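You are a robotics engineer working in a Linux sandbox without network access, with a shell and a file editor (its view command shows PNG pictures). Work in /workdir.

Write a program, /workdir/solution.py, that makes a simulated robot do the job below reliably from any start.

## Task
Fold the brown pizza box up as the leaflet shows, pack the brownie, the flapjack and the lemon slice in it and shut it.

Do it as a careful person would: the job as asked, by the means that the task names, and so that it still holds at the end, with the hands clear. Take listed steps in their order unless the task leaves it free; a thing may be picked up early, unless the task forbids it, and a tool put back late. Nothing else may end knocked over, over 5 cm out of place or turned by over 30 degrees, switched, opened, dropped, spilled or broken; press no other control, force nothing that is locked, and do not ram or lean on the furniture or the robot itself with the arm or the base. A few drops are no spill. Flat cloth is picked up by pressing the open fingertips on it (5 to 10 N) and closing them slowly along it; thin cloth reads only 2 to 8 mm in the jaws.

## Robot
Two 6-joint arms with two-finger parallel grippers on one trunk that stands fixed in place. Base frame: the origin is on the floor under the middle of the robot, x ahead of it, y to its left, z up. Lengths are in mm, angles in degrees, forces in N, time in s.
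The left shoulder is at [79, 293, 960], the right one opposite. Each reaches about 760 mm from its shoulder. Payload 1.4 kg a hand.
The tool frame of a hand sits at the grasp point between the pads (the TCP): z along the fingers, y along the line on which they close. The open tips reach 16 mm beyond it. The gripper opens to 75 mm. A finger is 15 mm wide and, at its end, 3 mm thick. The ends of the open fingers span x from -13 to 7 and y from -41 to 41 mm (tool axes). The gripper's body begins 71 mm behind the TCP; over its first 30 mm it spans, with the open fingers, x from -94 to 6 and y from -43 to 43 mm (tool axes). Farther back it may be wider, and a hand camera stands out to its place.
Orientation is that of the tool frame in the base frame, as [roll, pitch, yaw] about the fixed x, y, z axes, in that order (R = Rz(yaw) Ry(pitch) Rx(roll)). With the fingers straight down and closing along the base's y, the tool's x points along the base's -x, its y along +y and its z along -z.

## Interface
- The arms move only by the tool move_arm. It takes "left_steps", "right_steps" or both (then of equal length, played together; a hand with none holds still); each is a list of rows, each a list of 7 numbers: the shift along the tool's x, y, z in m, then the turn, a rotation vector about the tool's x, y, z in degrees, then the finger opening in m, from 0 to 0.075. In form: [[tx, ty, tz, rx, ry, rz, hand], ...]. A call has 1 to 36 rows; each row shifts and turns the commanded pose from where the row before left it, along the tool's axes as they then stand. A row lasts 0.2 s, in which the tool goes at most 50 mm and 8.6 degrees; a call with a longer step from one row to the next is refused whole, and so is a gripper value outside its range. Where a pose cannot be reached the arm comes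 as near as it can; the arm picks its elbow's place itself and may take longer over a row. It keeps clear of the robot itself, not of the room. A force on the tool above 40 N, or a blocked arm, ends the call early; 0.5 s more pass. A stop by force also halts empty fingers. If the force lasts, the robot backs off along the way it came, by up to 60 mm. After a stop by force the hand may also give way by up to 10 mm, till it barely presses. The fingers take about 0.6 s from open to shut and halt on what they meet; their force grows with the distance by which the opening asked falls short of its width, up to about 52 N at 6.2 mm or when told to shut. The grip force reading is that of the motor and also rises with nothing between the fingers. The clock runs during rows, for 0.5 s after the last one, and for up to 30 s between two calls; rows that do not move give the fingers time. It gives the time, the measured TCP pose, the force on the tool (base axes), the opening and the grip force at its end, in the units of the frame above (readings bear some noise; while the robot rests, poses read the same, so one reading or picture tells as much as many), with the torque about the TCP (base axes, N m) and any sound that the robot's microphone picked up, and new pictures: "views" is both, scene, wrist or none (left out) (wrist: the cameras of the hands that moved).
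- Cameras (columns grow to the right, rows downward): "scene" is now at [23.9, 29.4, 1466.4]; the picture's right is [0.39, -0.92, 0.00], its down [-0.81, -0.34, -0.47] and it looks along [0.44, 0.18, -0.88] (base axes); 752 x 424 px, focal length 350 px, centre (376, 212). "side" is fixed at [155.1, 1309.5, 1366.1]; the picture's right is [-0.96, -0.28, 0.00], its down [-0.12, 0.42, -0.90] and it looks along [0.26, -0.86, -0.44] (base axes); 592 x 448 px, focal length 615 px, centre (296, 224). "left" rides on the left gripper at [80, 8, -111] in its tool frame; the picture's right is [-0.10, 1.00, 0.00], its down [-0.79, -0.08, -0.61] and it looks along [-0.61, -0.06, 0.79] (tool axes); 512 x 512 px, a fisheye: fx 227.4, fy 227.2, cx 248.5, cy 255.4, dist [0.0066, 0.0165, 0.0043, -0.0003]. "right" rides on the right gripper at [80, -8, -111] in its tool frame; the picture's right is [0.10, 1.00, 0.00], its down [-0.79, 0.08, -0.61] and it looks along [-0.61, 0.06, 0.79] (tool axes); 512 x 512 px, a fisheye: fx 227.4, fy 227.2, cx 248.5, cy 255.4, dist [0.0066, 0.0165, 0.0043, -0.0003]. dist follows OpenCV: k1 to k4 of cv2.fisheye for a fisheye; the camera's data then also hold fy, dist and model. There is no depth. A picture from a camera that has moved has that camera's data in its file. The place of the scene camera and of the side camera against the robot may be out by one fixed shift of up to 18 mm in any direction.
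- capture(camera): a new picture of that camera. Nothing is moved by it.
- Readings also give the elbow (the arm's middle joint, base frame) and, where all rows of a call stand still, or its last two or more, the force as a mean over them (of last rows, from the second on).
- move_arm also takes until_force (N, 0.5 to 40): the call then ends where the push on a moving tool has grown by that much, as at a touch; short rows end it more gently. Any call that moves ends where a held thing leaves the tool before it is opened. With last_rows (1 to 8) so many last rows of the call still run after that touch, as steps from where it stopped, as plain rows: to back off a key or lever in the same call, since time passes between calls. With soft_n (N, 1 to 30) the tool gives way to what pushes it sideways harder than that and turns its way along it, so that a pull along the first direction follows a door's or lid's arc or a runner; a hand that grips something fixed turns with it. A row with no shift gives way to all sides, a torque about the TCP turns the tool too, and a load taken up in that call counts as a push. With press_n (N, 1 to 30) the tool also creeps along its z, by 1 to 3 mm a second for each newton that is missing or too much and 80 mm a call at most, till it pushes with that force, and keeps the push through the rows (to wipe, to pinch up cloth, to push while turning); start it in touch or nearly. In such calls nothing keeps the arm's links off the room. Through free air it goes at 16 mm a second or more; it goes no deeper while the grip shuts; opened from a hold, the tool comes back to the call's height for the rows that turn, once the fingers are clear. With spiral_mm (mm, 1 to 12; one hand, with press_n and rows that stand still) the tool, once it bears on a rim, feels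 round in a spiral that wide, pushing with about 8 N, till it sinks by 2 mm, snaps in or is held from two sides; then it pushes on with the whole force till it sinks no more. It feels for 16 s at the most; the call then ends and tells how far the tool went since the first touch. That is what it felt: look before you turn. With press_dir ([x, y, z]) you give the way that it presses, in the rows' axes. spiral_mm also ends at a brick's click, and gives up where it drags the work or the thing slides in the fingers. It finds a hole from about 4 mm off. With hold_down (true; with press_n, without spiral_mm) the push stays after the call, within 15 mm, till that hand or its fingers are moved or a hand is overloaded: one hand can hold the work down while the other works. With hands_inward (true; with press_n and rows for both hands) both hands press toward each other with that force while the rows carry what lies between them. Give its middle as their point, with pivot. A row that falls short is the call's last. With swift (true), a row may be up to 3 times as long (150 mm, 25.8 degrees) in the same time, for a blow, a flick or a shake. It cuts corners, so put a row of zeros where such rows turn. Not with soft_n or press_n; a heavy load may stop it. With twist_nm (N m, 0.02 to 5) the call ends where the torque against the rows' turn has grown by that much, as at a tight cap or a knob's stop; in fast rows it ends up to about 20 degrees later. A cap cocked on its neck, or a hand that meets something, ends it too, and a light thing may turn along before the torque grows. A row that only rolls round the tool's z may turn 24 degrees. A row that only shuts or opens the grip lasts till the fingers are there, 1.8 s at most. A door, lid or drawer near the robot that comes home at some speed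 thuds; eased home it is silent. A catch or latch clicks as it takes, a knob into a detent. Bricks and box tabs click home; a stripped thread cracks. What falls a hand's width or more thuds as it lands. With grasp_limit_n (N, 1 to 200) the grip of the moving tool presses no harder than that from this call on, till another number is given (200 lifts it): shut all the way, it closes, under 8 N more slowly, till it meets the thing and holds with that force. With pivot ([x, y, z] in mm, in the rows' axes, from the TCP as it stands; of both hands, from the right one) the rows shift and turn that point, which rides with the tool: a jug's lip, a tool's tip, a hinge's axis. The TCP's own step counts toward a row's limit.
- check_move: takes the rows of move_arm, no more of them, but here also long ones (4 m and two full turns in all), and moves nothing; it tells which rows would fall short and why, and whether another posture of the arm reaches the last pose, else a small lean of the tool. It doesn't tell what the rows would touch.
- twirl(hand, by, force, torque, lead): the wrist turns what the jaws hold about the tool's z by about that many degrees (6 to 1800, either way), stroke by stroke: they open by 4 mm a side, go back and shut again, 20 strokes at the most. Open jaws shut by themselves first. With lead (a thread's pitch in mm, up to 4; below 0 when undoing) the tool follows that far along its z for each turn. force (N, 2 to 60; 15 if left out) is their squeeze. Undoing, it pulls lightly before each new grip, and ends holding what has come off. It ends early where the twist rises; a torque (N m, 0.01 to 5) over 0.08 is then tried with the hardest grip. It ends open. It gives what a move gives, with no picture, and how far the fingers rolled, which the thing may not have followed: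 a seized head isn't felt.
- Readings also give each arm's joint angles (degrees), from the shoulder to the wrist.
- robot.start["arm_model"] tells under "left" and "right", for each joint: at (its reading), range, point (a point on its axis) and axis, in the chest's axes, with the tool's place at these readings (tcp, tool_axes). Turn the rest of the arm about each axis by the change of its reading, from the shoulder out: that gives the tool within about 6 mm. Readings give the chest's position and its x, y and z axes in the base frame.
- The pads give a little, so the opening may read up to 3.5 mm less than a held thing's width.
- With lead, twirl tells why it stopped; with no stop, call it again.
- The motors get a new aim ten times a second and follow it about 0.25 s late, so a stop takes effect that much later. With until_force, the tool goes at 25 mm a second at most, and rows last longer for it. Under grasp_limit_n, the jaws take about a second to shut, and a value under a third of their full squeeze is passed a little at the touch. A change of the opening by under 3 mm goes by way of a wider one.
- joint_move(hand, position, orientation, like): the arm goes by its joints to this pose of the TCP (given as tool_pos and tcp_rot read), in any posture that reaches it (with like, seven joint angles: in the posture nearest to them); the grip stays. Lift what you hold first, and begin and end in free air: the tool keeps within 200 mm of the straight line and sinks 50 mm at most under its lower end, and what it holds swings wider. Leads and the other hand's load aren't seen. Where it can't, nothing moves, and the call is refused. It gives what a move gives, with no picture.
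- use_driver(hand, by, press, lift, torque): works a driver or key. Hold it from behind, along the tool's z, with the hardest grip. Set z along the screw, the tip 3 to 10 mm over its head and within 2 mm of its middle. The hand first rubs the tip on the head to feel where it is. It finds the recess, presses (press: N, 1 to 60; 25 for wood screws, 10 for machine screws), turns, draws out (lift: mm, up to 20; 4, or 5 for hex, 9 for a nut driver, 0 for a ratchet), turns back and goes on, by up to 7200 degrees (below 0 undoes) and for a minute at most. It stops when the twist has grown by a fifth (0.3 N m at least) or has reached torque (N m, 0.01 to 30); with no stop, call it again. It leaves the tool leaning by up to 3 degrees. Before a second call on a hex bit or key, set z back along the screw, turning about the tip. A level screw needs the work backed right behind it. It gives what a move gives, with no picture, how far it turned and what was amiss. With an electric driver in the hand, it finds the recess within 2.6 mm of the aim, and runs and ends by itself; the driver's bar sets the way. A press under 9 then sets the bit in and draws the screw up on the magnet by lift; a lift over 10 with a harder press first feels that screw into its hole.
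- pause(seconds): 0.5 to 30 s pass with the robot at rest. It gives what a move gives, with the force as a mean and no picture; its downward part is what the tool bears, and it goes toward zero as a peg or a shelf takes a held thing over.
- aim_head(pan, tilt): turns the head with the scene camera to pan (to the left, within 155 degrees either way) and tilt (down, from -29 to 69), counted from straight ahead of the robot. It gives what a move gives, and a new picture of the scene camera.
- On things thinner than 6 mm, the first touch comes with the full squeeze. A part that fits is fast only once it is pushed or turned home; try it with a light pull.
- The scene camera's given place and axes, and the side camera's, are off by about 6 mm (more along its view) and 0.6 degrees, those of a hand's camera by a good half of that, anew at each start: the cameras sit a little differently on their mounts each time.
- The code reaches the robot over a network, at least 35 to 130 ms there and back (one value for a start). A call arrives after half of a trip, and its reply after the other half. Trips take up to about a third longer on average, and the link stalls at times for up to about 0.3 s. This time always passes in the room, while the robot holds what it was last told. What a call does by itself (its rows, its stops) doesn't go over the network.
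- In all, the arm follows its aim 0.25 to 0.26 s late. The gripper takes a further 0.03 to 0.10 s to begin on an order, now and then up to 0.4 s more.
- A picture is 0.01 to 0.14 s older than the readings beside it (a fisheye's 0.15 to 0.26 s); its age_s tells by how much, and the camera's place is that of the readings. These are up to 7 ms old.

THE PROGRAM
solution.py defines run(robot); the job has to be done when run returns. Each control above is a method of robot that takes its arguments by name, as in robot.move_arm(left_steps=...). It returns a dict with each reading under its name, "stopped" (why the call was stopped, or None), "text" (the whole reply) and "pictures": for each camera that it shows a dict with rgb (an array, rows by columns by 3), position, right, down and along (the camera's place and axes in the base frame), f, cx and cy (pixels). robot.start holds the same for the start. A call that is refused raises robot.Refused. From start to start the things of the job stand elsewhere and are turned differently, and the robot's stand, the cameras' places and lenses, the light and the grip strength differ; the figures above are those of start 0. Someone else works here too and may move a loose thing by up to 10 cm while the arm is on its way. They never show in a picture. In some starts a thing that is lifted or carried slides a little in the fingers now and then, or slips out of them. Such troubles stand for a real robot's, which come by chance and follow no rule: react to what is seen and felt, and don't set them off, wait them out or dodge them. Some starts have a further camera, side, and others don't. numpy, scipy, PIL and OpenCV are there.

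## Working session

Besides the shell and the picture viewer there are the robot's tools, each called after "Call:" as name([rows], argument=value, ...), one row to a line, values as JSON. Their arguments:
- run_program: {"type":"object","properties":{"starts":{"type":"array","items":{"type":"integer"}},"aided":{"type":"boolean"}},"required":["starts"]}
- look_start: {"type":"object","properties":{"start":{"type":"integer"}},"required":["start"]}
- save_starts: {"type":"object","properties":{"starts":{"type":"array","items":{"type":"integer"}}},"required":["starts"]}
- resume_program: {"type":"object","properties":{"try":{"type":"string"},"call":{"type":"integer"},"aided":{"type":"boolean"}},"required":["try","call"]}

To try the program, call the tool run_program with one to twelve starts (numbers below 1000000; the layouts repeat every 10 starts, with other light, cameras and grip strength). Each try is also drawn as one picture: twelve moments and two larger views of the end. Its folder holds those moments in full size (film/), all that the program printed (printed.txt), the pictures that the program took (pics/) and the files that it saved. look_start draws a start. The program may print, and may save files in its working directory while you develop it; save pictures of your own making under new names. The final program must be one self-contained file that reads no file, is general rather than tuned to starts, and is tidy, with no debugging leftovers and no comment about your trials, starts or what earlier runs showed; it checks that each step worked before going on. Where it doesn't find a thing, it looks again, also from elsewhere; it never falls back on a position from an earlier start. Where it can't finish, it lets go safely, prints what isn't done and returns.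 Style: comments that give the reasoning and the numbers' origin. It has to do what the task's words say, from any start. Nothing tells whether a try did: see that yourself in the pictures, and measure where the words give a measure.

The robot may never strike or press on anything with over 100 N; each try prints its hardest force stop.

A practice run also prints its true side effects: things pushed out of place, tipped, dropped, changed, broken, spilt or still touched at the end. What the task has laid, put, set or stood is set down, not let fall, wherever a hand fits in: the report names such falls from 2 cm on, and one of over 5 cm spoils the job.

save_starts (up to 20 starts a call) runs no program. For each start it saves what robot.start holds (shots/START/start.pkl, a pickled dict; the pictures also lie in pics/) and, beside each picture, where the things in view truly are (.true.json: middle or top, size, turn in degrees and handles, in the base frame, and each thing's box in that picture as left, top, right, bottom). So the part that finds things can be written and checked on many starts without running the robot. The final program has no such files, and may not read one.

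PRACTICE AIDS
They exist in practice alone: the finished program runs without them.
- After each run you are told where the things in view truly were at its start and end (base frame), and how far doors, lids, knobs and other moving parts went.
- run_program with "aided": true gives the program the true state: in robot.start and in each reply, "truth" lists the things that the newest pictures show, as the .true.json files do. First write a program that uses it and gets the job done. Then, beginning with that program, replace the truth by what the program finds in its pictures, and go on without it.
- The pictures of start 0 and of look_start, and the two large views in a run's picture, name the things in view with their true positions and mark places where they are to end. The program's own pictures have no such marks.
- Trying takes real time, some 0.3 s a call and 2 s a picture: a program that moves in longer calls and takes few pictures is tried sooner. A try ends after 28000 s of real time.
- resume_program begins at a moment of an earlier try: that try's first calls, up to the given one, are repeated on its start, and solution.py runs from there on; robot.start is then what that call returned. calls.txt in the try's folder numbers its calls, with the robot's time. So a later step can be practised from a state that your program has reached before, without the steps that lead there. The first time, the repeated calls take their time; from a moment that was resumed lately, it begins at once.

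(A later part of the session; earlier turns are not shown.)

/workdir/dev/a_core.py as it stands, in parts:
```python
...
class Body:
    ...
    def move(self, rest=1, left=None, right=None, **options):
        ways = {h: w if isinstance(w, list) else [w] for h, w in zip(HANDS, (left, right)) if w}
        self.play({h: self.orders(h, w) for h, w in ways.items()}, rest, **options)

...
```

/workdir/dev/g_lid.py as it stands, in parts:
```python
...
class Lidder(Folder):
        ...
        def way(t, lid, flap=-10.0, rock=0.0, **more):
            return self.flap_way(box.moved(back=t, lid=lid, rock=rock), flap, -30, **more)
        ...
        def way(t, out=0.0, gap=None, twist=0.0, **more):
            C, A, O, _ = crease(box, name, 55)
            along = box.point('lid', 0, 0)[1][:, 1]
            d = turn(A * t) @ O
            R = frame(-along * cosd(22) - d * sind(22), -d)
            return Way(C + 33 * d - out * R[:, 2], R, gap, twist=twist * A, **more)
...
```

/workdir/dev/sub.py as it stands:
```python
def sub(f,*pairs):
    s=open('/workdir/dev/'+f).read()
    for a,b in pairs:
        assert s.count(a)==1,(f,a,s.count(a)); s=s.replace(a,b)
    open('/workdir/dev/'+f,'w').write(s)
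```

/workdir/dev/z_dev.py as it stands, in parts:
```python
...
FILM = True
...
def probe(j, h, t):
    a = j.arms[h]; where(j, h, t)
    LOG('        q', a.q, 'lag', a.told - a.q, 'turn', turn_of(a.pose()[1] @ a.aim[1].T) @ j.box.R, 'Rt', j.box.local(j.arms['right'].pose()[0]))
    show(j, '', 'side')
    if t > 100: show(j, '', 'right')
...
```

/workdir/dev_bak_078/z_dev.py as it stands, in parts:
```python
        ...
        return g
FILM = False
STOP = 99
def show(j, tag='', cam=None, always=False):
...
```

```bash
cd /workdir/dev; cat g_lid.py i_run.py z_dev.py e.py
```

```text
# ---------------------------------------------------------------- the lid

class Lidder(Folder):
    holding = False      # whether the right hand has the front wall in its jaws
    rock = 0.0           # how far that hand has tipped it; the box itself sags back by up to 4 degrees

    def take_wall(self, z=18.5):
        if not self.holding:
            self.grip_wall(z)
            self.holding = True

    def leave_wall(self):
        p, R = self.arms['right'].aim
        self.release('right', Way(p, R, 35))
        self.move(right=Way(p + 70 * UP, R))
        self.holding = False

    def put_down(self):
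        level = self.carried(self.box.place, 0, speed=5) if self.holding and self.rock else None
        self.holding, self.rock, self.box = False, 0.0, self.box and self.box.moved(rock=0.0)
        if level:
            self.move(right=level)

    def carried(self, place, rock, **more):
        """The right hand's pose once it has taken the box to a place."""
        (p, R), now, then = self.arms['right'].aim, self.box.moved(rock=self.rock), self.box.moved(place, rock=rock)
        return Way(then.at(*now.local(p)), then.R @ now.R.T @ R, **more)

    def carry(self, *place, rock=0.0):
        """Slides the box by its front wall, and rocks it forward to bring the lid higher."""
        box = self.box
        n = int(max(box.distance(place) / 12, abs(rock - self.rock) / 2)) + 2
        self.move(right=[self.carried(x[:3], x[3]) for x in np.linspace((*box.place, self.rock), (*place, rock), n)[1:]])
        self.box, self.rock = box.moved(place, rock=rock), rock
        if self.arms['right'].opening < 5:
            self.holding = False
            raise Failed('the box slipped out of the fingers')

    def high_way(self, x, y, gap=75):
        """The left hand above the half-raised lid."""
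        p = vec(x, y, 1030)
        return Way(p, hand_axes('left', p, 32), gap, free=True)

    def look_at_lid(self, *unsure):
        """Sees the lid from the side, with the left hand's camera."""
        for x, y in ((330, 290), (350, 340), (330, 230)):
            self.move(left=self.high_way(x, y), rest=2)
            box = self.fit_box([self.hand_view('left')], unsure)
            if box:
                self.box = box
                versus(self, 'lid')   #D
                return
        raise Failed('the lid is not where it was')

    def behind_lid(self, back, lid, reach, off=0.0, force=0.0, **more):
        """The left fingers on the lid's outer face, so far from its crease. While the lid is low,
        its edge rides on their sloping back."""
        box, slope = self.box, back + lid
        p, P = box.moved(back=back, lid=lid).point('lid', 0, 149.5 + reach, -FACE - np.interp(slope, (10, 50, 85), (19, 9, 2)) - off)
        R = fold_axes(box, 'back', np.interp(slope, (40, 90, 160), (-45, -38, -45)), -1, np.interp(reach, (160, 200), (-15, -25)))
        return Way(p, R, 0, push=force * P[:, 2], **more)

    def flap_way(self, box, flap, along, out=0.0, gap=None, fold=0.0, twist=0.0, **more):
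        """The left fingers 30 mm onto the lid's flap from its free edge, or `out` mm short of that."""
        C, A, O, N = crease(box, 'flap', along)
        d = turn(A * flap) @ O
        return Way(C + (16 + out) * d, frame(-d, -A) @ turn((0, -29, 0)), gap, push=fold * (N + O / 2), twist=twist * A, **more)

    def raise_lid(self):
        """A push on the lid's edge would bend the lid's own crease as soon as the back wall's. So the fingers
        pinch the flap and keep it bent back by 10 degrees, which takes that much load off the lid's crease."""
        box = self.box
        back, lid, rock = (box.angles[n] for n in ('back', 'lid', 'rock'))
        self.pinch('left', lambda t, *a, **more: self.flap_way(box, t, -30, *a, **more), [10], 10)

        def way(t, lid, flap=-10.0, rock=0.0, **more):
            return self.flap_way(box.moved(back=t, lid=lid, rock=rock), flap, -30, **more)
        # The box comes level again while the wall rises its first 40 degrees; the lid gives 8 degrees under the load.
        shares = np.linspace(0, 1, 17)[1:]
        self.move(left=[way(back + (50 - back) * k, lid + (8 - lid) * min(4 * k, 1), 10 - 20 * min(4 * k, 1), rock * (1 - k),
                            fold=1.6 * min(4 * k, 1), twist=-0.2 * min(4 * k, 1)) for k in shares],
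                  right=[self.carried(box.place, self.rock * (1 - k)) for k in shares], rest=0)
        self.rock = box.angles['rock'] = 0.0
        fingers(self, 'left', 'half up'); where(self, 'left'); show(self, '', 'left', True)   #D
        self.move(left=[way(t, 8, fold=1.7, twist=-0.2) for t in np.linspace(50, 90, 13)[1:]] + [way(90, 18, fold=2.2, twist=-0.2, speed=10)])
        fingers(self, 'left', 'lid up'); where(self, 'left'); show(self, '', 'scene', True)   #D
        self.call('pause', seconds=15)
        self.move(left=[way(t, t / 9, -t / 18) for t in range(85, 34, -5)])
        self.release('left', way(36, 3, 0, gap=38))
        self.move(left=way(36, 3, 0, out=50))

    def slope(self):
        return self.box.angles['back'] + self.box.angles['lid']

    def raise_back(self):
        def step():
            self.take_wall()
            # Rocked by 18 degrees, the flat lid ends 14 cm above the table, where the left hand gets round it.
            self.carry(430, 52, 8, rock=np.clip(18 - self.slope() / 2, 0, 18))
            self.look_at_lid()
            self.raise_lid()
            self.box.angles.update(back=36, lid=3)
        self.insist('raising the back wall', lambda: self.box.angles['back'] > 20 and self.slope() > 30, step, lambda: self.look_at_lid('back'))
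        mark(self, 'J')   #D

    def bend(self, way, come, first, until, rests):
        """Pinches a flap of the lid, turns it well past its place and holds it there till the crease has set."""
        self.pinch('left', way, come, first)
        for t in np.linspace(first, until, 17)[1:] if FILM else ():   #D
            self.move(left=way(t, twist=0.25), rest=2); probe(self, 'left', t)   #D
        if not FILM: self.move(left=[way(t, twist=0.25) for t in np.linspace(first, until, 17)[1:]])
        fingers(self, 'left', 'over'); show(self, '', 'left')   #D
        if self.arms['left'].opening < 0.6:
            raise Failed('the card slipped out of the fingers')
        self.call('pause', seconds=8)
        self.move(left=[way(t) for t in np.linspace(until, rests, 8)[1:]])
        self.release('left', way(rests, gap=38))
        self.move(left=way(rests, 50))

    def fold_wing(self, name, slope, come):
        self.take_wall()
        self.carry(440, 30, 45, rock=np.clip(slope - self.slope(), 0, 18))
        self.look_at_lid()
        box, first = self.box, self.box.angles[name]

        def way(t, out=0.0, gap=None, twist=0.0, **more):
            C, A, O, _ = crease(box, name, 55)
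            along = box.point('lid', 0, 0)[1][:, 1]
            d = turn(A * t) @ O
            R = frame(-along * cosd(22) - d * sind(22), -d)
            return Way(C + 33 * d - out * R[:, 2], R, gap, twist=twist * A, **more)
        self.bend(way, [t for t in come if t > first] + [first], first, 153, 90)
        box.angles[name] = 89

    def turn_to_flap(self, *unsure):
        """Turns the flap toward the left hand, whose camera then sees the near wing as well."""
        self.take_wall()
        self.carry(435, 95, -12, rock=np.clip(47 - self.slope(), 0, 10))
        self.look_at_lid(*unsure)

    def fold_flap(self):
        self.turn_to_flap()
        box, first = self.box, self.box.angles['flap'] + 10

        def way(t, *a, **more):
            return self.flap_way(box.moved(back=box.angles['back'] - np.interp(t, (50, 110), (0, 10))), t, -20, *a, **more)
        self.bend(way, [first], first, 130, 70)
        box.angles['flap'] = 68

    def fold_lid_edges(self):
        for name, rests, step, look in (('wing+', 89, lambda: self.fold_wing('wing+', 47, ()), self.look_at_lid),
                                        ('wing-', 89, lambda: self.fold_wing('wing-', 56, (75, 50, 25)), self.turn_to_flap),
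                                        ('flap', 68, self.fold_flap, self.look_at_lid)):
            self.insist("folding the lid's " + name[:4], lambda: self.box.angles[name] > rests - 16, step, lambda: look(name))
            self.box.angles[name] = rests      # surer than the picture, which shows it nearly edge-on
            mark(self, name)   #D

    def stop_way(self, tilt, z, gap, off=0.0):
        box = self.box
        R = fold_axes(box, 'back', tilt, -1, -18)
        return Way(box.at(-10, -98 - off, z) + gap / 2 * turn(box.R[:, 0] * tilt) @ box.R[:, 1], R, gap)

    def lower_lid(self):
        """The left fingers get behind the lid and push it up and over, to 35 degrees short of shut."""
        box, stop, Y = self.box, self.stop_way, self.box.R[:, 1]

        def behind(state, **more):
            return self.behind_lid(*state, np.interp(sum(state), (95, 125), (158, 95)), **more)
        start = vec(box.angles['back'], box.angles['lid'])
        # The lid's crease gives a sixth of what the wall's does. Beyond a slope of 112 degrees the flap would meet the right hand.
        half = start + vec(1, 1 / 6) * min(90 - start[0], (112 - start.sum()) * 6 / 7)
        first = behind(start, off=25)
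        self.move(left=[self.high_way(*(first.p + 50 * Y)[:2], 0), Way(first.p + 45 * Y + 35 * UP, first.R, free=True), first])
        self.move(left=[behind(state, force=min((state[0] - start[0]) / 10, 1.7)) for state in np.linspace(start, half, 10)])
        where(self, 'left', 'up'); show(self, '', 'right', True)   #D
        # The right hand turns out of the lid's way about its outer finger, which stays as a stop.
        self.holding = False
        self.move(right=[stop(0, 27, 30), stop(5, 42, 36), stop(25, 44, 36), stop(48, 44, 36)])
        self.move(left=[behind(state, force=2.0) for state in np.linspace(half, (90, 55), 7)[1:]])
        where(self, 'left', 'half'); show(self, '', 'right', True); mark(self, 'N'); induce(self, 'half')   #D

    def tuck(self):
        box, stop = self.box, self.stop_way
        X, Y = box.R[:, 0], box.R[:, 1]
        right = self.arms['right']

        def astride(lid, flap, **more):
            """The right fingers astride the lid's front edge: one on the lid, one on the flap."""
            now = box.moved(back=90, lid=lid, flap=flap)
            upper = now.point('lid', 0, 333 - 30, -FACE - 1)[0]
            lower = now.point('flap', 0, 333 + 34, -FACE - 1)[0]
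            return Way((upper + lower) / 2, frame(-np.cross(X, upper - lower), -X) @ turn((0, -22, 0)),
                       np.linalg.norm(upper - lower), **more)
        self.move(right=[stop(48, 48, 36, 20), stop(45, 70, 50, 70)])
        self.move(left=self.behind_lid(90, 60, 95, force=2.2))
        flap = box.angles['flap']
        w = astride(63, flap)
        self.move(right=[Way(w.p - 45 * w.R[:, 2] - 40 * Y, w.R, w.gap), Way(w.p - 30 * w.R[:, 2], w.R)])
        self.settle('right', within=2)
        self.hand_view('right')   #D
        self.move(right=astride(63, flap, speed=8, push=-1.2 * UP))
        fingers(self, 'right', 'astride'); show(self, '', 'scene', True)   #D
        p, R = self.arms['left'].aim
        fence, F = box.at(0, 96.6 + FACE + 7, 25), fold_axes(box, 'back', -5, -1, -10)
        self.move(left=[Way(p + 30 * UP, R), Way(fence + 30 * Y + 70 * UP, F), Way(fence + 20 * Y, F), Way(fence, F, speed=6, push=-Y)])
        where(self, 'left', 'fence'); show(self, '', 'scene', True); mark(self, 'O')   #D
        fence, push, brace = self.arms['left'].pose()[0], -1.2 * UP, -Y
        steps = [(63, t) for t in np.linspace(flap, 118, 7)[1:]] + [(63, 118), (67, 118), (71, 116), (75, 113), (78, 110), (80, 108)]
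        for lid, t in steps:
            self.move(right=astride(lid, t, push=push, speed=6), left=Way(fence, F, push=brace - (push @ Y) * Y))
            LOG('   ', lid, round(t), 'push', push @ box.R, 'miss', self.miss('right') @ box.R, 'L', self.miss('left') @ box.R); show(self, '', 'right')   #D
            push = push - 0.7 * right.force_for(self.miss('right'))
            push = push * min(1, 13 / np.linalg.norm(push))
            brace = brace - 0.5 * self.arms['left'].force_for(self.miss('left'))
        fingers(self, 'right', 'in'); mark(self, 'P')   #D
        # The lower finger steps back; the upper one pushes the lid home.
        w = astride(81, 108)
        tip = w.p + w.gap / 2 * w.R[:, 1] * np.sign(w.R[:, 1] @ Y)
        R = fold_axes(box, 'back', 15, -1, -20)
        off = 28 * R[:, 1] * np.sign(R[:, 1] @ Y)
        self.move(right=Way(tip - off, R, 56, push=-3 * UP, speed=6), left=Way(fence, F, push=-2 * Y))
        fingers(self, 'right', 'free'); show(self, '', 'right')   #D
        tip[2] = TABLE + 56
        self.move(right=[Way(tip - off, R, push=-4 * UP, speed=6), Way(tip - off, R, push=-8 * UP)])
        fingers(self, 'right', 'home'); show(self, '', 'right')   #D
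        self.call('pause', seconds=10)
        self.move(left=[Way(fence + 15 * Y, F), Way(fence + 25 * Y + 100 * UP, F)])
        self.move(right=[Way(tip - off, R), Way(tip - off + 100 * UP, R, speed=10)])
        box.angles.update(back=90, lid=90, flap=90)

    def shut(self):
        def step():
            if self.slope() > 100:
                raise Failed('the lid is stuck half shut')
            self.take_wall(27)
            self.carry(max(420, self.edge + 105), 90, 5)
            self.look_at_lid()
            self.lower_lid()
            self.tuck()
            self.park(*HANDS)
        self.insist('shutting the lid', lambda: self.slope() > 172, step, lambda: self.look_at_lid('back'), 3)


# ---------------------------------------------------------------- the job

# Each step with the number of goes that it gets; those with one go repeat their own parts till they have worked.
STEPS = (('find the box', Packer.get_ready, 3),
         ('make room for folding', Packer.clear_cakes, 3),
         ('slide the flat box into reach', Packer.place_blank, 3),
         ('fold the sides up', Packer.fold_sides, 1),
         ('fold the ears in', Packer.fold_ears, 1),
         ('roll the front wall over the ears', Packer.fold_front, 1),
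         ('raise the back wall and the lid', Packer.raise_back, 1),
         ("fold in the lid's wings and flap", Packer.fold_lid_edges, 1),
         ('pack the cakes', Packer.pack, 1),
         ('shut the lid', Packer.shut, 1))


def run(robot):
    job = Packer(robot)
    job = make(Packer, robot)   #D
    for k, (what, step, goes) in enumerate(STEPS):
        if k < getattr(job, 'stage', 0): continue   #D
        job.stage = k   #D
        if RESUME and k == 5 and job.curl() > 5: job.look_at_front()   #D
        if k == STOP: return   #D
        if not any(job.attempt(what, lambda: step(job)) for _ in range(goes)):
            print('Not done:', '; '.join(what for what, _, _ in STEPS[k:]))
            return
        job.stage = k + 1; mark(job, 'K%d' % (k + 1))   #D
    print('The box is folded, packed and shut.')


import pickle, base64, traceback, time
np.set_printoptions(precision=1, suppress=True, linewidth=220, legacy='1.25')
_log = None
def LOG(*a):
    global _log
    if _log is None: _log = open('log.txt', 'w')
    print(*[round(float(x), 1) if isinstance(x, (float, np.floating)) else vec(*x) if isinstance(x, tuple) else x for x in a], file=_log, flush=True)
TRUE_NAMES = {'left side': 'side-', 'right side': 'side+', 'left front ear': 'front ear-', 'right front ear': 'front ear+',
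              'left back ear': 'back ear-', 'right back ear': 'back ear+', 'front wall': 'front', 'wall top': 'top',
              'inner wall': 'inner', 'back wall': 'back', 'lid': 'lid', 'lid flap': 'flap', 'left lid wing': 'wing-', 'right lid wing': 'wing+'}
class Counted:
    def __init__(s, robot, n):
        s._r, s.n, s.start, s.Refused, s.truth, s.fresh, s.truths = robot, n, robot.start, robot.Refused, {}, set(), {}
        s.take(robot.start)
    def take(s, r):
        if r.get('truth'):
            s.fresh = set()
            for t in r['truth']:
                n = t['name'].replace('brown pizza box', '').strip() or 'box'
                n = TRUE_NAMES.get(n, n); s.truth[n] = t; s.fresh.add(n)
    def __getattr__(s, k):
        f = getattr(s._r, k)
        def g(**a):
            r = f(**a); s.n += 1; s.take(r); s.pic = r.get('pictures')
            ex = [l for l in r['text'].split('\n') if not l.startswith(('left_', 'right_', 'time_s', 'chest', 'head', 'left joints', 'right joints'))]
            ex = [l for l in ex if not l.startswith('stops so far')]
            if ex and k == 'move_arm': LOG('   #', s.n, ex)
            if r.get('stopped') and 'held thing' not in r['stopped']: LOG('   ##', [l for l in r['text'].split('\n') if 'joint angles' in l or 'tool_pos' in l or 'contact_force' in l or 'gap' in l])
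            return r
        return g
FILM = True
STOP = 8
def show(j, tag='', cam=None, always=False):
    """logs the truth"""
    r = j.robot
    if not (FILM or always): return
    if cam: j.call('capture', camera=cam)
    b = r.truth.get('box')
    LOG('T', r.n, tag, b and (b['centre'], b['yaw'], b['tilt']).__repr__(), {n: t['now'] for n, t in r.truth.items() if 'now' in t and n in r.fresh and abs(t['now']) > .5 and (FILM or n in (('front', 'top', 'inner') if j.stage < 6 else ('back', 'lid', 'flap')))})
def where(j, h, tag=''):
    a = j.arms[h]
    LOG(' ', j.robot.n, tag, h[0], 'at', j.box.local(a.pose()[0]), 'miss', j.miss(h) @ j.box.R, 'F', a.force @ j.box.R, 'gap', a.opening)
def probe(j, h, t):
    a = j.arms[h]; where(j, h, t)
    LOG('        q', a.q, 'lag', a.told - a.q, 'turn', turn_of(a.pose()[1] @ a.aim[1].T) @ j.box.R, 'Rt', j.box.local(j.arms['right'].pose()[0]))
    show(j, '', 'side')
    if t > 100: show(j, '', 'right')
def plain(v):
    if isinstance(v, (Arm, Thing)): return ('OBJ', type(v).__name__, plain(v.__dict__))
    if isinstance(v, dict): return {k: plain(x) for k, x in v.items()}
    return v
def obj(v):
    if isinstance(v, tuple) and len(v) == 3 and isinstance(v[0], str) and v[0] == 'OBJ':
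        o = object.__new__(globals()[v[1]]); o.__dict__.update(obj(v[2]))
        if v[1] == 'Box': o.angles.setdefault('rock', o.__dict__.pop('rock', 0.0))
        return o
    if isinstance(v, dict): return {k: obj(x) for k, x in v.items()}
    return v
def mark(j, name):
    d = {k: v for k, v in j.__dict__.items() if k not in ('robot', 'last')}
    pickle.dump((j.robot.n, plain(d), j.robot.truth), open('mark_%s.pkl' % name.replace(' ', '_'), 'wb'))
    LOG('== MARK', name, 'call', j.robot.n, 't', j.last['time_s'])
def keep(j, view, cam):
    r = j.robot
    pickle.dump((cam, view.p, view.R, {k: cv2.imencode('.png', np.ascontiguousarray(v))[1] if k == 'rgb' else v for k, v in r.pic[cam].items()}, plain(j.box), plain(j.cakes), {n: r.truth[n] for n in r.fresh}, getattr(j, 'gauge', None)), open('view_%03d.pkl' % r.n, 'wb'))
def gauge(j):
    t = j.robot.truth.get('box')
    if t:
        j.gauge = (j.box.place.copy(), vec(*t['centre'][:2], t['yaw']))
        LOG('gauge', j.gauge[0] - j.gauge[1], 'edges', j.edge, j.end, 'scene', j.scene is not None, 'fingers', *[a.fingers for a in j.arms.values()])
def true_place(g, t):
    a, b = g
    return vec(*(a[:2] + turn(UP * (a[2] - b[2]))[:2, :2] @ (t['centre'][:2] - b[:2])), t['yaw'] + a[2] - b[2])
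def versus(j, tag, cake=None):
    r = j.robot
    if cake is not None:
        e = (cake.place - true_place(j.gauge, r.truth[cake.name]) + (0, 0, 90)) if cake.name in r.fresh else None
        LOG('V', r.n, tag, cake.name, cake.place, 'err', None if e is None else vec(e[0], e[1], e[2] % 180 - 90)); return
    LOG('V', r.n, tag, j.box.place, 'err', j.box.place - true_place(j.gauge, r.truth['box']) if 'box' in r.fresh else None,
        ' '.join('%s %.0f/%s' % (n.replace('back ear', 'be').replace('front ear', 'fe'), a, round(r.truth[n]['now']) if n in r.fresh else '') for n, a in j.box.angles.items() if abs(a) > 1 or n in r.fresh and abs(r.truth[n]['now']) > 1))
def make(cls, robot):
    if RESUME is None: return cls(Counted(robot, 0))
    n, d, truth = pickle.loads(base64.b64decode(RESUME[min(RESUME, key=lambda t: abs(t - robot.start['time_s']))]))
    j = cls(Counted(robot, n)); j.__dict__.update(obj(d))
    if 'longer' in d: j.edge, j.end, j.gauge = 245, -360, (vec(415 - 5.3, 106.6, .65), vec(415, 100, 0))
    j.robot.truth = {**truth, **j.robot.truth}
    return j
def fingers(j, h, tag):
    a = j.arms[h]; p, R = a.pose(); b = j.box; o = R[:, 1] * a.opening / 2
    LOG('  ', j.robot.n, tag, 'grip', j.last[h + '_grasp_force'], 'gap', a.opening, 'tips', b.local(p - o), b.local(p + o), 'F', a.force @ b.R)

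BOXES = [[458,228],[496,136],[497,46],[457,71],[388.55,132.87],[479,292],[492,44],[444,280],[457,251],[522,115]]
INDUCE = {}
_did = []
def induce(j, tag):
    for t in j.robot.start.get('truth') or ():
        if t['name'] == 'brown pizza box' and RESUME is None:
            L = int(np.argmin(np.linalg.norm(np.array(BOXES) - t['centre'][:2], axis=1)))
            if INDUCE.get(L) == tag and not _did:
                if tag == 'drop': j.play({'right': [(j.arms['right'].told, 50.0)]}, rest=3)
                _did.append(1); raise Failed('INDUCED %s' % tag)


_run = run
def run(robot):
    if robot.start['time_s'] > 1 and RESUME is None:
        print(robot.start['text'])
        for c in ('scene', 'left', 'right'): robot.capture(camera=c)
        return
    try:
        _run(robot)
    except Exception:
        LOG(traceback.format_exc()[-700:])
```

```bash
cd /workdir/dev; cat h_cake.py
```

```text
# ---------------------------------------------------------------- the cakes

GRASP = 8          # the fingers' ends above a cake's underside: the arm may be 4 mm off
LEAN = 10          # more, and the fingers' sloping backs would meet the far wall inside the box
OFF = 12           # for the same reason a cake is held so far from its middle, toward the camera
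PACK_PLACE = (420, 15, 22)
SLOTS = (68, -54, 0)      # where the cakes go, from the box's middle toward the lid; the front leaves room for the flap


def cake_axes(yaw):
    """Jaws across a cake whose length lies along `yaw`; the camera is at the end that `yaw` points from."""
    return frame(-UP, -heading(yaw)) @ turn((0, -LEAN, 0))


def cake_grip(place, yaw, z):
    return vec(*place[:2], TABLE + z) - OFF * heading(yaw), cake_axes(yaw)


def patch(place, length=CAKE[0], width=CAKE[1]):
    """A rectangle on the table."""
    return place[:2] + np.array(whole([(length / 2, -width / 2), (length / 2, width / 2)])) @ turn(UP * place[2])[:2, :2].T


def apart(a, b):
    """The gap between two convex patches of the table, each given by its points; below 0 if they overlap."""
    return max((q @ edges[:, :2].T + edges[:, 2]).min(0).max() for edges, q in ((ConvexHull(a).equations, b), (ConvexHull(b).equations, a)))


def footprint(box):
    return np.concatenate(box.corners())[:, :2]


class Packer(Lidder):
    taken = None       # the pose in which the right hand took the cake that it holds
    packed = ()        # the cakes that have been given a slot
    laid = ()          # those that have been set down in the box

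    def grasp_yaw(self, x, y, yaw):
        """Of the two ways round to take a cake, the one that leaves more room, and that room: to the joints'
        limits, or from the hand's camera (110 mm behind the tip) to the robot's own stand."""
        def room(a):
            return min(x - (110 + OFF) * cosd(a) - 200, *(self.arms['right'].solve(*cake_grip((x, y), a, z))[1] for z in (5, 86)))
        best = max(yaw, yaw + 180, key=room)
        return best, room(best)

    def graspable(self, name, place=None, room=12):
        """Whether the hand gets to a cake, and its open fingers down both sides of it. They span 76 mm at the
        height of a cake's top, and 100 mm at that of the box's walls."""
        place = self.cakes[name].place if place is None else place
        span = patch(place, 44, 100)
        clear = (self.box.angles['front'] < 80 or apart(span, footprint(self.box)) > 0
                 or abs(self.box.local(np.c_[span, np.full(4, TABLE)])[:, :2]).max() < 88)
        return (clear and all(apart(patch(place, 44, 76), patch(cake.place)) > 0 for n, cake in self.cakes.items() if n != name)
                and self.grasp_yaw(*place)[1] > room)

    def cake_in(self, view, cake, within):
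        """The cake as a picture shows it, if it lies within so many mm of where it is thought to be."""
        # A wall in the shade has the brownie's colour.
        walls = [self.box] if cake.floor == TABLE and self.box.angles['front'] > 80 else []
        seen, score = search(cake, view, vec(*within), np.arange(-90, 90, 10), walls)
        LOG('   cake', cake.name, '%.2f' % score)   #D
        least = 0.5 if cake.floor == TABLE else 0.25      # in the box, a wall may hide a part of it
        return refine(seen, [view], {'place': (10, 10, 10)}, (4, 2, 1.5)) if score > least else None

    def find_cakes(self, *names):
        """Looks for cakes on the whole table: with the scene camera, then with the right hand's."""
        low, high = vec(self.edge, self.end), vec(780, 330)
        self.park('right')
        for spot in (None, (400, -200), (550, -150), (420, 0)):
            if spot:
                self.move(right=self.look_way('right', vec(*spot, TABLE + 200)), rest=2)
            view = self.hand_view('right') if spot else self.scene_view()
            found = {name: self.cake_in(view, Cake(name, *(low + high) / 2, 0), (high - low) / 2) for name in names}
            self.cakes.update({name: cake for name, cake in found.items() if cake})
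            for c in found.values(): c and versus(self, 'found', c)   #D
            names = [name for name in names if not found[name]]
            if not names:
                return
        raise Failed('the %s is nowhere to be seen' % names[0])

    def hover(self, name, way_for):
        """Brings the right hand over a cake, and follows it if the hand's camera shows it elsewhere."""
        for _ in range(3):
            cake = self.cakes[name]
            self.move(right=way_for(cake.place), rest=2)
            seen = self.cake_in(self.hand_view('right'), cake, (130, 130))
            if not seen:
                raise Failed('the %s is not where it was' % name)
            self.cakes[name] = seen
            versus(self, 'hover', seen)   #D
            if seen.distance(cake.place) < 20:
                break
        return self.cakes[name].place

    def draw(self, name, goal):
        """Presses lightly on a cake that is too far off to be lifted, and draws it nearer."""
        def over(place):
            p = vec(*place[:2], TABLE + 80)
            return Way(p, hand_axes('right', p, self.least_lean('right', [p], 90), 0, 90), 0, free=True)
        place, z = self.hover(name, over), self.cakes[name].floor + CAKE[2]
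        points = np.linspace((*place[:2], z), (*goal[:2], z), 9)
        lean = self.least_lean('right', [points[0] + 40 * UP], 90)
        axes = [hand_axes('right', p, lean, 0, 90) for p in points]
        points = [p + lowest(R) * UP for p, R in zip(points, axes)]
        self.move(right=Way(points[0] + 10 * UP, axes[0], speed=20))
        self.settle('right', within=2)
        self.move(right=[Way(points[0], axes[0], speed=4), Way(points[0], axes[0], push=-3 * UP)])
        self.move(right=[Way(p, R, push=3 * (0.5 * unit(p - o) - UP), speed=15) for p, o, R in zip(points[1:], points, axes[1:])])
        where(self, 'right', 'drawn')   #D
        self.move(right=[Way(points[-1], axes[-1]), Way(points[-1] + 70 * UP, axes[-1])])

    def lift(self, name):
        def over(place, z=86, **more):
            return Way(*cake_grip(place, self.grasp_yaw(*place)[0], z), 64, **more)
        arm, was = self.arms['right'], self.cakes[name]
        place = self.hover(name, lambda place: over(place, free=True))
        if was.distance(place) > 25 and not self.graspable(name):
            raise Failed('the %s has been moved to where the fingers do not get round it' % name)
        self.move(right=[over(place, 60), over(place, 36)])
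        self.settle('right', within=2)
        self.move(right=[over(place, GRASP + 6, speed=12), over(place, GRASP, speed=3)])
        self.settle('right', within=1.5)
        where(self, 'right', 'round')   #D
        self.play({'right': [(arm.told, 0.0)]}, rest=6, grasp_limit_n=12)
        fingers(self, 'right', 'cake')   #D
        self.taken = arm.aim
        if not 35 < arm.opening < 44:
            raise Failed('the fingers did not get the %s across its width' % name)
        self.move(right=[Way(arm.aim[0] + 12 * UP, arm.aim[1], speed=6), Way(arm.aim[0] + 80 * UP, arm.aim[1], speed=22)], rest=2, carrying=True)

    def bring_over(self, p, R):
        """Carries a cake at a height where it clears the box's walls (58 mm) by 2 cm."""
        self.move(right=Way((*p[:2], TABLE + 88), R, speed=30, free=True), rest=2, carrying=True)
        self.settle('right', within=2)

    def set_down(self, p, R):
        self.move(right=[Way(p + 7 * UP, R, speed=12), Way(p, R, speed=3), Way(p, R, push=-1.2 * UP)], carrying=True)
        fingers(self, 'right', 'laid')   #D
        if self.miss('right')[2] > 11:      # half a cake's height
            raise Failed('something lies under the cake')
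        self.let_go()

    def let_go(self):
        arm = self.arms['right']
        self.play({'right': [(arm.told, max(50.0, arm.opening + 5))]}, rest=3, grasp_limit_n=200)
        self.taken = None
        self.move(right=Way(arm.aim[0] + 30 * UP, arm.aim[1], speed=12))

    def put_down(self):
        """A cake that is still in the fingers goes back to where it was taken from."""
        arm = self.arms['right']
        if self.taken and 35 < arm.opening < 44:
            p, R = arm.pose()
            self.move(right=Way((*p[:2], TABLE + 88), R, speed=15))
            self.bring_over(*self.taken)
            self.set_down(*self.taken)
        elif self.taken:
            self.let_go()
        super().put_down()

    def free_spot(self, name, keep_out, drawn):
        """A place for a cake where the fingers get round it, as near the table's corner as can be, so
        that there is room for the next. One that is drawn keeps its turn and needs a free way."""
        cake = self.cakes[name]
        others = [c.place for n, c in self.cakes.items() if n != name]
        spots = [vec(x, y, yaw) for x in np.arange(self.edge + 35, 560, 10) for y in np.arange(-290, -140, 10)
                 for yaw in ([cake.place[2]] if drawn else (90, 0))]
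        for spot in sorted(spots, key=lambda s: cake.distance(s) if drawn else s[0] + 0.5 * abs(s[1] + 230) - s[2] / 3):
            ground = patch(spot)
            way = np.r_[ground, patch(cake.place)]
            if ((ground.min(0) > (self.edge + 10, self.end + 6)).all() and apart(ground, keep_out) > (0 if drawn else 15)
                    and all(apart(patch(spot, 104, 68), patch(other, 104, 68)) > 0 for other in others)
                    and not (drawn and any(apart(way, patch(other)) < min(4, apart(way[4:], patch(other)) - 2) for other in others))
                    and self.graspable(name, spot, 22 if drawn else 15)):
                return spot

    def shift(self, name, spot):
        self.lift(name)
        p, R = cake_grip(spot, self.grasp_yaw(*spot)[0], GRASP)
        self.bring_over(p, R)
        self.set_down(p, R)

    def clear_cakes(self):
        """Moves any cake aside that lies where the box will be slid and folded."""
        places = np.linspace(self.sides_place(), np.add(EARS_PLACE, (0, -15, 0)), 4)
        keep_out = np.concatenate([footprint(Box(*place)) for place in places])
        self.park(*HANDS)
        for _ in range(9):
            self.find_cakes(*CAKES)
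            names = sorted((n for n, c in self.cakes.items() if apart(patch(c.place), keep_out) < 6), key=lambda n: self.cakes[n].place[0])
            plans = [(n, not self.graspable(n), self.free_spot(n, keep_out, not self.graspable(n))) for n in names]
            plans = [plan for plan in plans if plan[2] is not None]
            LOG('clear', names, plans)   #D
            if not plans:
                return
            name, far, spot = plans[0]
            if self.attempt('moving the %s aside' % name, lambda: (self.draw if far else self.shift)(name, spot)):
                self.withdraw()

    def in_box(self, name):
        """A cake's place in the box's frame, or None if it lies outside."""
        x, y, _ = self.box.local(vec(*self.cakes[name].place[:2], TABLE))
        return (x, y) if max(abs(x), abs(y)) < BASE_W else None

    def lay(self, name, y):
        """Puts the held cake across the box. A last look tells whether it has slid along the fingers, or the box has moved."""
        for _ in range(3):
            box = self.box
            self.bring_over(box.at(-22, y, 0), cake_axes(box.place[2]))
            view, (p, R) = self.hand_view('right'), self.arms['right'].pose()
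            self.box = self.seen_in(view)
            if self.box.distance(box.place) < 15:
                break
        along = np.arange(10, 100)
        own = sample(view.coloured(name), view.pixels(p - GRASP * UP + along[:, None] * unit(R[:, 0] * (1, 1, 0))))
        slid = along[np.cumsum(2 * own - 1).argmax()] - CAKE[0] / 2
        LOG('   slid', slid)   #D
        if abs(slid + OFF) > 22:
            raise Failed('the %s has slid in the fingers' % name)
        # Beyond x = -12 the fingers' sloping backs would meet the far wall.
        p, R = self.box.at(min(slid - 4, -12), y, FACE + GRASP), cake_axes(self.box.place[2])
        induce(self, 'drop')   #D
        self.move(right=Way(p + 62 * UP, R, speed=10), carrying=True)
        self.settle('right', within=3)
        self.set_down(p, R)
        self.cakes[name] = Cake(name, *(p - slid * self.box.R[:, 0])[:2], self.box.place[2], TABLE + CARD)
        self.laid += (name,)

    def shove(self, name, slot):
        """The open fingers need room beside a cake, so the last way to the front or the back wall is a push."""
        (x, y), s, R = self.in_box(name), np.sign(slot), cake_axes(self.box.place[2])

        def way(y, z, **more):
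            return Way(self.box.at(min(x, -12), y, FACE + z), R, **more)
        if self.arms['right'].aim[0][2] > TABLE + 60:
            self.move(right=way(y - 34 * s, 80, gap=0, free=True))
        self.move(right=[way(y - 34 * s, 38, gap=0), way(y - 34 * s, 9, speed=12), way(slot - 24 * s, 9, speed=5),
                         way(slot - 42 * s, 9), way(slot - 42 * s, 38)])

    def look_for(self, name):
        """Looks into the box for a cake and for those before it; then round the table, if it is not there."""
        before, view = self.box, self.look(hand='right')
        for n in self.packed:
            seen = self.cake_in(view, Cake(n, *self.box.place, TABLE + CARD), (76, 76))
            if seen:
                self.cakes[n] = seen
                versus(self, 'inside', seen)   #D
            elif n != name:      # hidden behind a wall; it goes where the box goes
                x, y, yaw = self.cakes[n].place
                self.cakes[n].place = vec(*self.box.at(*before.local(vec(x, y, TABLE)))[:2], yaw + self.box.place[2] - before.place[2])
        if not (seen and self.in_box(name)):
            self.find_cakes(name, *(n for n in CAKES if n not in self.packed))

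    def in_the_way(self, name):
        """Whether the lid's wings or its flap, which come down 85 mm from the middle, would land on a cake."""
        corners = self.box.local(np.c_[patch(self.cakes[name].place), np.full(4, TABLE)])
        return abs(corners[:, 0]).max() > 82 or corners[:, 1].min() < -84

    def pack_one(self, name, slot):
        def short():
            return np.sign(slot) * (slot - self.in_box(name)[1]) > 12

        def step():
            # One that has slipped into the box may lie askew, so it is taken up again if there is room.
            if not self.in_box(name) or name not in self.laid and self.graspable(name):
                if not self.graspable(name):
                    spot = self.free_spot(name, footprint(self.box), True)
                    return self.draw(name, vec(430, -200) if spot is None else spot)
                middle = np.mean([(self.in_box(n) or (0, 0))[1] for n in CAKES if n != name])
                self.lift(name)
                self.lay(name, 36 * np.sign(slot) or middle)
            elif self.in_the_way(name):
                return self.draw(name, self.box.at(-4, max(self.in_box(name)[1], SLOTS[1] + 4), 0))
            if slot:
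                self.shove(name, slot)
            self.move(right=Way(self.arms['right'].aim[0] + 50 * UP, self.arms['right'].aim[1]))

        def done():
            return self.in_box(name) and (name in self.laid or not self.graspable(name)) and not short() and not self.in_the_way(name)
        self.insist('packing the ' + name, done, step, lambda: self.look_for(name), 8)

    def pack(self):
        def step():
            self.take_wall()
            self.carry(*PACK_PLACE)
            self.leave_wall()
            self.park(*HANDS)
        self.insist('bringing the box to the cakes', lambda: self.box.distance(PACK_PLACE) < 30, step, lambda: self.look(hand='right'))
        self.find_cakes(*(n for n in CAKES if n not in self.packed))
        mark(self, 'M')   #D
        for k, slot in enumerate(SLOTS):
            if k == len(self.packed):      # the nearest goes first, which makes room for drawing the far ones in
                self.packed += (min((n for n in CAKES if n not in self.packed),
                                    key=lambda n: (not self.graspable(n), np.hypot(*(self.cakes[n].place[:2] - (430, -200))))),)
            self.pack_one(self.packed[k], slot)
        mark(self, 'M1')   #D
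```

```bash
cd /workdir/dev; cat > /tmp/ed1.py <<'EOF'
from sub import sub
sub('z_dev.py', ("FILM = True", "FILM = False"), ("STOP = 8", "STOP = 99"))
sub('g_lid.py', ("""        for t in np.linspace(first, until, 17)[1:] if FILM else ():   #D
            self.move(left=way(t, twist=0.25), rest=2); probe(self, 'left', t)   #D
        if not FILM: self.move(left=""", "        self.move(left="))
EOF
PYTHONPATH=. python3 /tmp/ed1.py; cat sub.py; cd ..; cat lg; cat sum; ls runs | tail -30
```

```text
def sub(f,*pairs):
    s=open('/workdir/dev/'+f).read()
    for a,b in pairs:
        assert s.count(a)==1,(f,a,s.count(a)); s=s.replace(a,b)
    open('/workdir/dev/'+f,'w').write(s)
#!/bin/bash
# lg RUN_start [width] [all]
f=$(ls -d /workdir/runs/*$1* | tail -1)/log.txt
sed "s/  */ /g; s/\[ /[/g; s/ \]/]/g; s/'//g; s/\.0\b//g; s/back ear/be/g; s/front ear/fe/g; s/: / /g" $f | cut -c1-${2:-200}
#!/bin/bash
cd /workdir; for d in runs/$1_*; do echo "${d#runs/} $(grep MARK $d/log.txt|tail -1 | cut -c9-)"; grep -E '^!!|Failed |Failed:|Error' $d/log.txt | grep -v 'raise Failed' | cut -c1-${2:-150} | uniq -c; done
075_start48
075_start49
075_start55
075_start56
076_start45
077_start40
077_start44
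077_start45
077_start49
077_start50
077_start51
077_start52
077_start53
077_start55
077_start56
077_start57
077_start58
078_start60
078_start61
078_start62
078_start63
078_start64
078_start65
078_start66
078_start67
078_start68
078_start69
078_start71
078_start74
079_start74
```

```bash
cd /workdir; ./lg 078_start66 200 | awk '/MARK K5/,0' | head -150
```

```text
== MARK K5 call 200 t 483.6
== MARK be call 200 t 483.6
== MARK fe call 200 t 483.6
 confirm [-1.5 0.7 0.] [-1.5 0.7 0.] [243, 244, 237]
 settle [-3.5 6. 0.1]
 settle [3.1 -2.2 0.5]
 settle [-0.7 -0.9 -2.4]
 209 engaged r at [-8.8 -205.7 -0.2] miss [3.2 4.9 1.2] F [1.9 -8.9 4.] gap 0
 210 lifted r at [-9.2 -193.1 41.8] miss [2.8 0.4 -5.4] F [-3.5 -12. 2.7] gap 0
 bears 61.1
 212 under r at [-13.4 -207.4 -0.9] miss [-1.4 3.2 0.5] F [-5.8 -6.4 1.6] gap 0
 213 second r at [-12.3 -146. 66.6] miss [-0.3 20.1 -2.1] F [1.4 0. -2.1] gap 0
 bears 5.2
 217 engaged r at [-11.4 -205.3 -0.8] miss [0.6 5.3 0.7] F [-6.2 -11.7 3.3] gap 0
 218 lifted r at [-11.2 -191. 44.] miss [0.8 2.5 -3.2] F [-5.4 -12.6 3.1] gap 0
 bears 59.2
 220 under r at [-14.3 -206.6 -0.4] miss [-2.3 4. 1.] F [-6.4 -7.3 1.6] gap 0
 221 second r at [-14.5 -174.9 64.5] miss [-2.5 -8.8 -4.3] F [-1.3 -5.3 -0.9] gap 0
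 bears 33
 222 up r at [-7.7 -89.8 92.9] miss [4.3 11.3 3.9] F [-5.6 -4.8 -0.2] gap 0
== MARK G call 222 t 533.5
 223 30 grip 0 gap 40.3 tips [-19.5 -109. 66.] [-20.2 -70.5 77.9] F [4.6 3.3 -0.8]
 224 60 grip 0.1 gap 62.4 tips [-29.7 -127.8 31.] [-29. -70.4 55.3] F [-0.5 0.8 1.9]
 225 90 grip 0.1 gap 60.7 tips [-31.1 -126.4 11.9] [-29.3 -70. 34.1] F [-4.5 -3.4 1.5]
 228 120 grip 0.1 gap 41.7 tips [-22.2 -109.1 14.1] [-22. -68.3 22.4] F [-4.2 -2.7 2.]
 229 150 grip 0.1 gap 27.9 tips [-15.8 -99.2 15.4] [-16.2 -71.3 16.9] F [-6.6 -4.9 0.9]
 230 low grip 0.1 gap 31.7 tips [-18.6 -105.2 2.2] [-18.7 -73.5 1.7] F [-4.4 -4.5 7.4]
 231 squeezed grip 41.6 gap 0.1 tips [-17.6 -93.9 4.3] [-17.6 -93.8 4.3] F [5.2 5.1 1.1]
== MARK H call 231 t 552.3
!! locking the front wall the inner wall did not close on the ears
 fit 743 756
 fit 743 756
V 236 look [414.3 117.7 3.] err [-0.7 -3.5 -0.6] front 9/9 top 15/25 inner 15/-1 side+ 85/84 fe+ 88/87 be+ 90/88 side- 84/84 fe- 85/87 be- 94/91
== MARK be call 237 t 571.2
== MARK fe call 237 t 571.2
 confirm [1.4 7.3 0.6] [1.4 7.2 0.6] [208, 208, 135]
 242 under r at [-13.3 -197.2 1.] miss [-1.3 13.4 2.5] F [-5.4 -5.6 2.3] gap 0.2
 243 second r at [-9.8 -153.2 62.8] miss [2.2 12.8 -6.] F [0.6 -2.7 -2.9] gap 0.2
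 bears 11.3
 244 up r at [-10.4 -95.4 92.4] miss [1.6 5.6 3.4] F [-5.5 -6.4 -0.3] gap 0.2
== MARK G call 244 t 589.3
 245 60 grip 0.1 gap 61.4 tips [-27.9 -139.4 36.7] [-26. -82.4 59.4] F [0.4 -3.3 8.2]
!! locking the front wall the finger slipped off the inner wall
 fit 834 873
 fit 834 873
V 251 look [412.7 176.1 1.9] err [0.2 -4.1 -0.6] front 49/46 top 24/27 inner 1/2 side+ 84/84 fe+ 87/87 be+ 90/ side- 83/83 fe- 84/87 be- 95/91
== MARK be call 252 t 615.5
== MARK fe call 252 t 615.5
 confirm [0.5 6.1 0.5] [0.5 6.1 0.5] [238, 238, 184]
 256 slid l at [8.5 124.4 -0.1] miss [0.5 -3.6 -1.5] F [-4.7 1.8 8.2] gap 0.1
 256 slid r at [-30.9 -56.7 2.3] miss [-5.9 -1.7 -1.8] F [1.3 3.2 6.6] gap 0
 fit 251 256
 fit 251 256
V 260 look [421. 129.5 2.3] err [1.9 2.4 0.7] front 35/37 top 25/27 inner 1/1 side+ 84/84 fe+ 86/87 be+ 90/88 side- 82/83 fe- 78/77 be- 94/91
 confirm [-1.2 0.3 0.2] [-1.2 0.3 0.2] [216, 216, 203]
 266 up r at [-8.4 -73. 88.2] miss [3.6 7.7 4.1] F [-5.1 -5.5 0.] gap 0
== MARK G call 266 t 650.5
 267 30 grip 0.1 gap 39.7 tips [-15.7 -110.8 71.1] [-16. -72.9 83.] F [4.3 2.5 0.7]
 268 60 grip 0.8 gap 62.7 tips [-17.8 -115.9 44.4] [-18.1 -59.9 72.6] F [3.3 1.7 5.9]
 269 90 grip 1.1 gap 60.8 tips [-16.9 -111.5 32.2] [-16.1 -56.5 58.2] F [-4.6 -3.8 4.9]
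 274 120 grip 1 gap 42 tips [-15.4 -97.9 24.9] [-15.7 -57.1 34.8] F [-2.4 -2.7 5.]
 # 275 [stopped in row 5 (right hand) the held thing left the tool; the commanded pose is now the measured one]
 279 150 grip 1.1 gap 28.2 tips [-11.2 -89.4 20.1] [-11.6 -61.3 22.6] F [0.8 0.8 5.5]
 280 low grip 14.4 gap 34.3 tips [-15.9 -97. 1.9] [-16.2 -62.7 1.6] F [-5.2 -7.5 8.3]
 281 squeezed grip 49.7 gap 8.6 tips [-14.1 -90.4 4.3] [-14.2 -81.8 4.3] F [1.8 1.6 0.6]
== MARK H call 281 t 674.7
 284 high grip 34.6 gap 8.6 tips [-18.2 -93.5 15.5] [-18.4 -84.9 15.4] F [2.8 2.8 -1.6]
T 285 ([430, 137, 752], 3, 1) {inner 121.2, top 58.2, front 90.5}
 286 slid grip 34.7 gap 8.6 tips [-23. -98.4 1.6] [-23.1 -89.8 1.3] F [-1.2 0.1 8.5]
T 287 ([427, 133, 741], 4, 0) {inner 120.4, top 59, front 90.5}
 288 slid grip 34.7 gap 8.6 tips [-23. -98.4 1.5] [-23.2 -89.8 1.2] F [-1. 0.3 8.8]
T 289 ([427, 133, 741], 4, 0) {inner 120.4, top 59.1, front 90.5}
 290 slid grip 34.8 gap 8.6 tips [-24.2 -98.3 -1.3] [-24.4 -89.7 -1.5] F [2. 1.8 21.8]
T 291 ([427, 133, 742], 4, 0) {inner 120.1, top 59.4, front 90.5}
T 295 open ([424, 112, 817], 3, 5) {inner 90.8, top 37.9, front 83.8}
 settle [3.3 30. 5.2]
 settle [5.6 28.2 2.3]
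 settle [8.9 12.8 -1.4]
!! locking the front wall the inner wall has sprung up again
 # 301 [heard thud, thud]
 fit 0 824
 fit 0 673
 fit 0 808
 fit 0 561
 fit 0 808
 fit 0 558
!! checking on locking the front wall the box is not where it was
 fit 0 822
 fit 0 675
 fit 0 806
 fit 0 560
 fit 0 806
 fit 0 557
!! roll the front wall over the ears the box is not where it was
```

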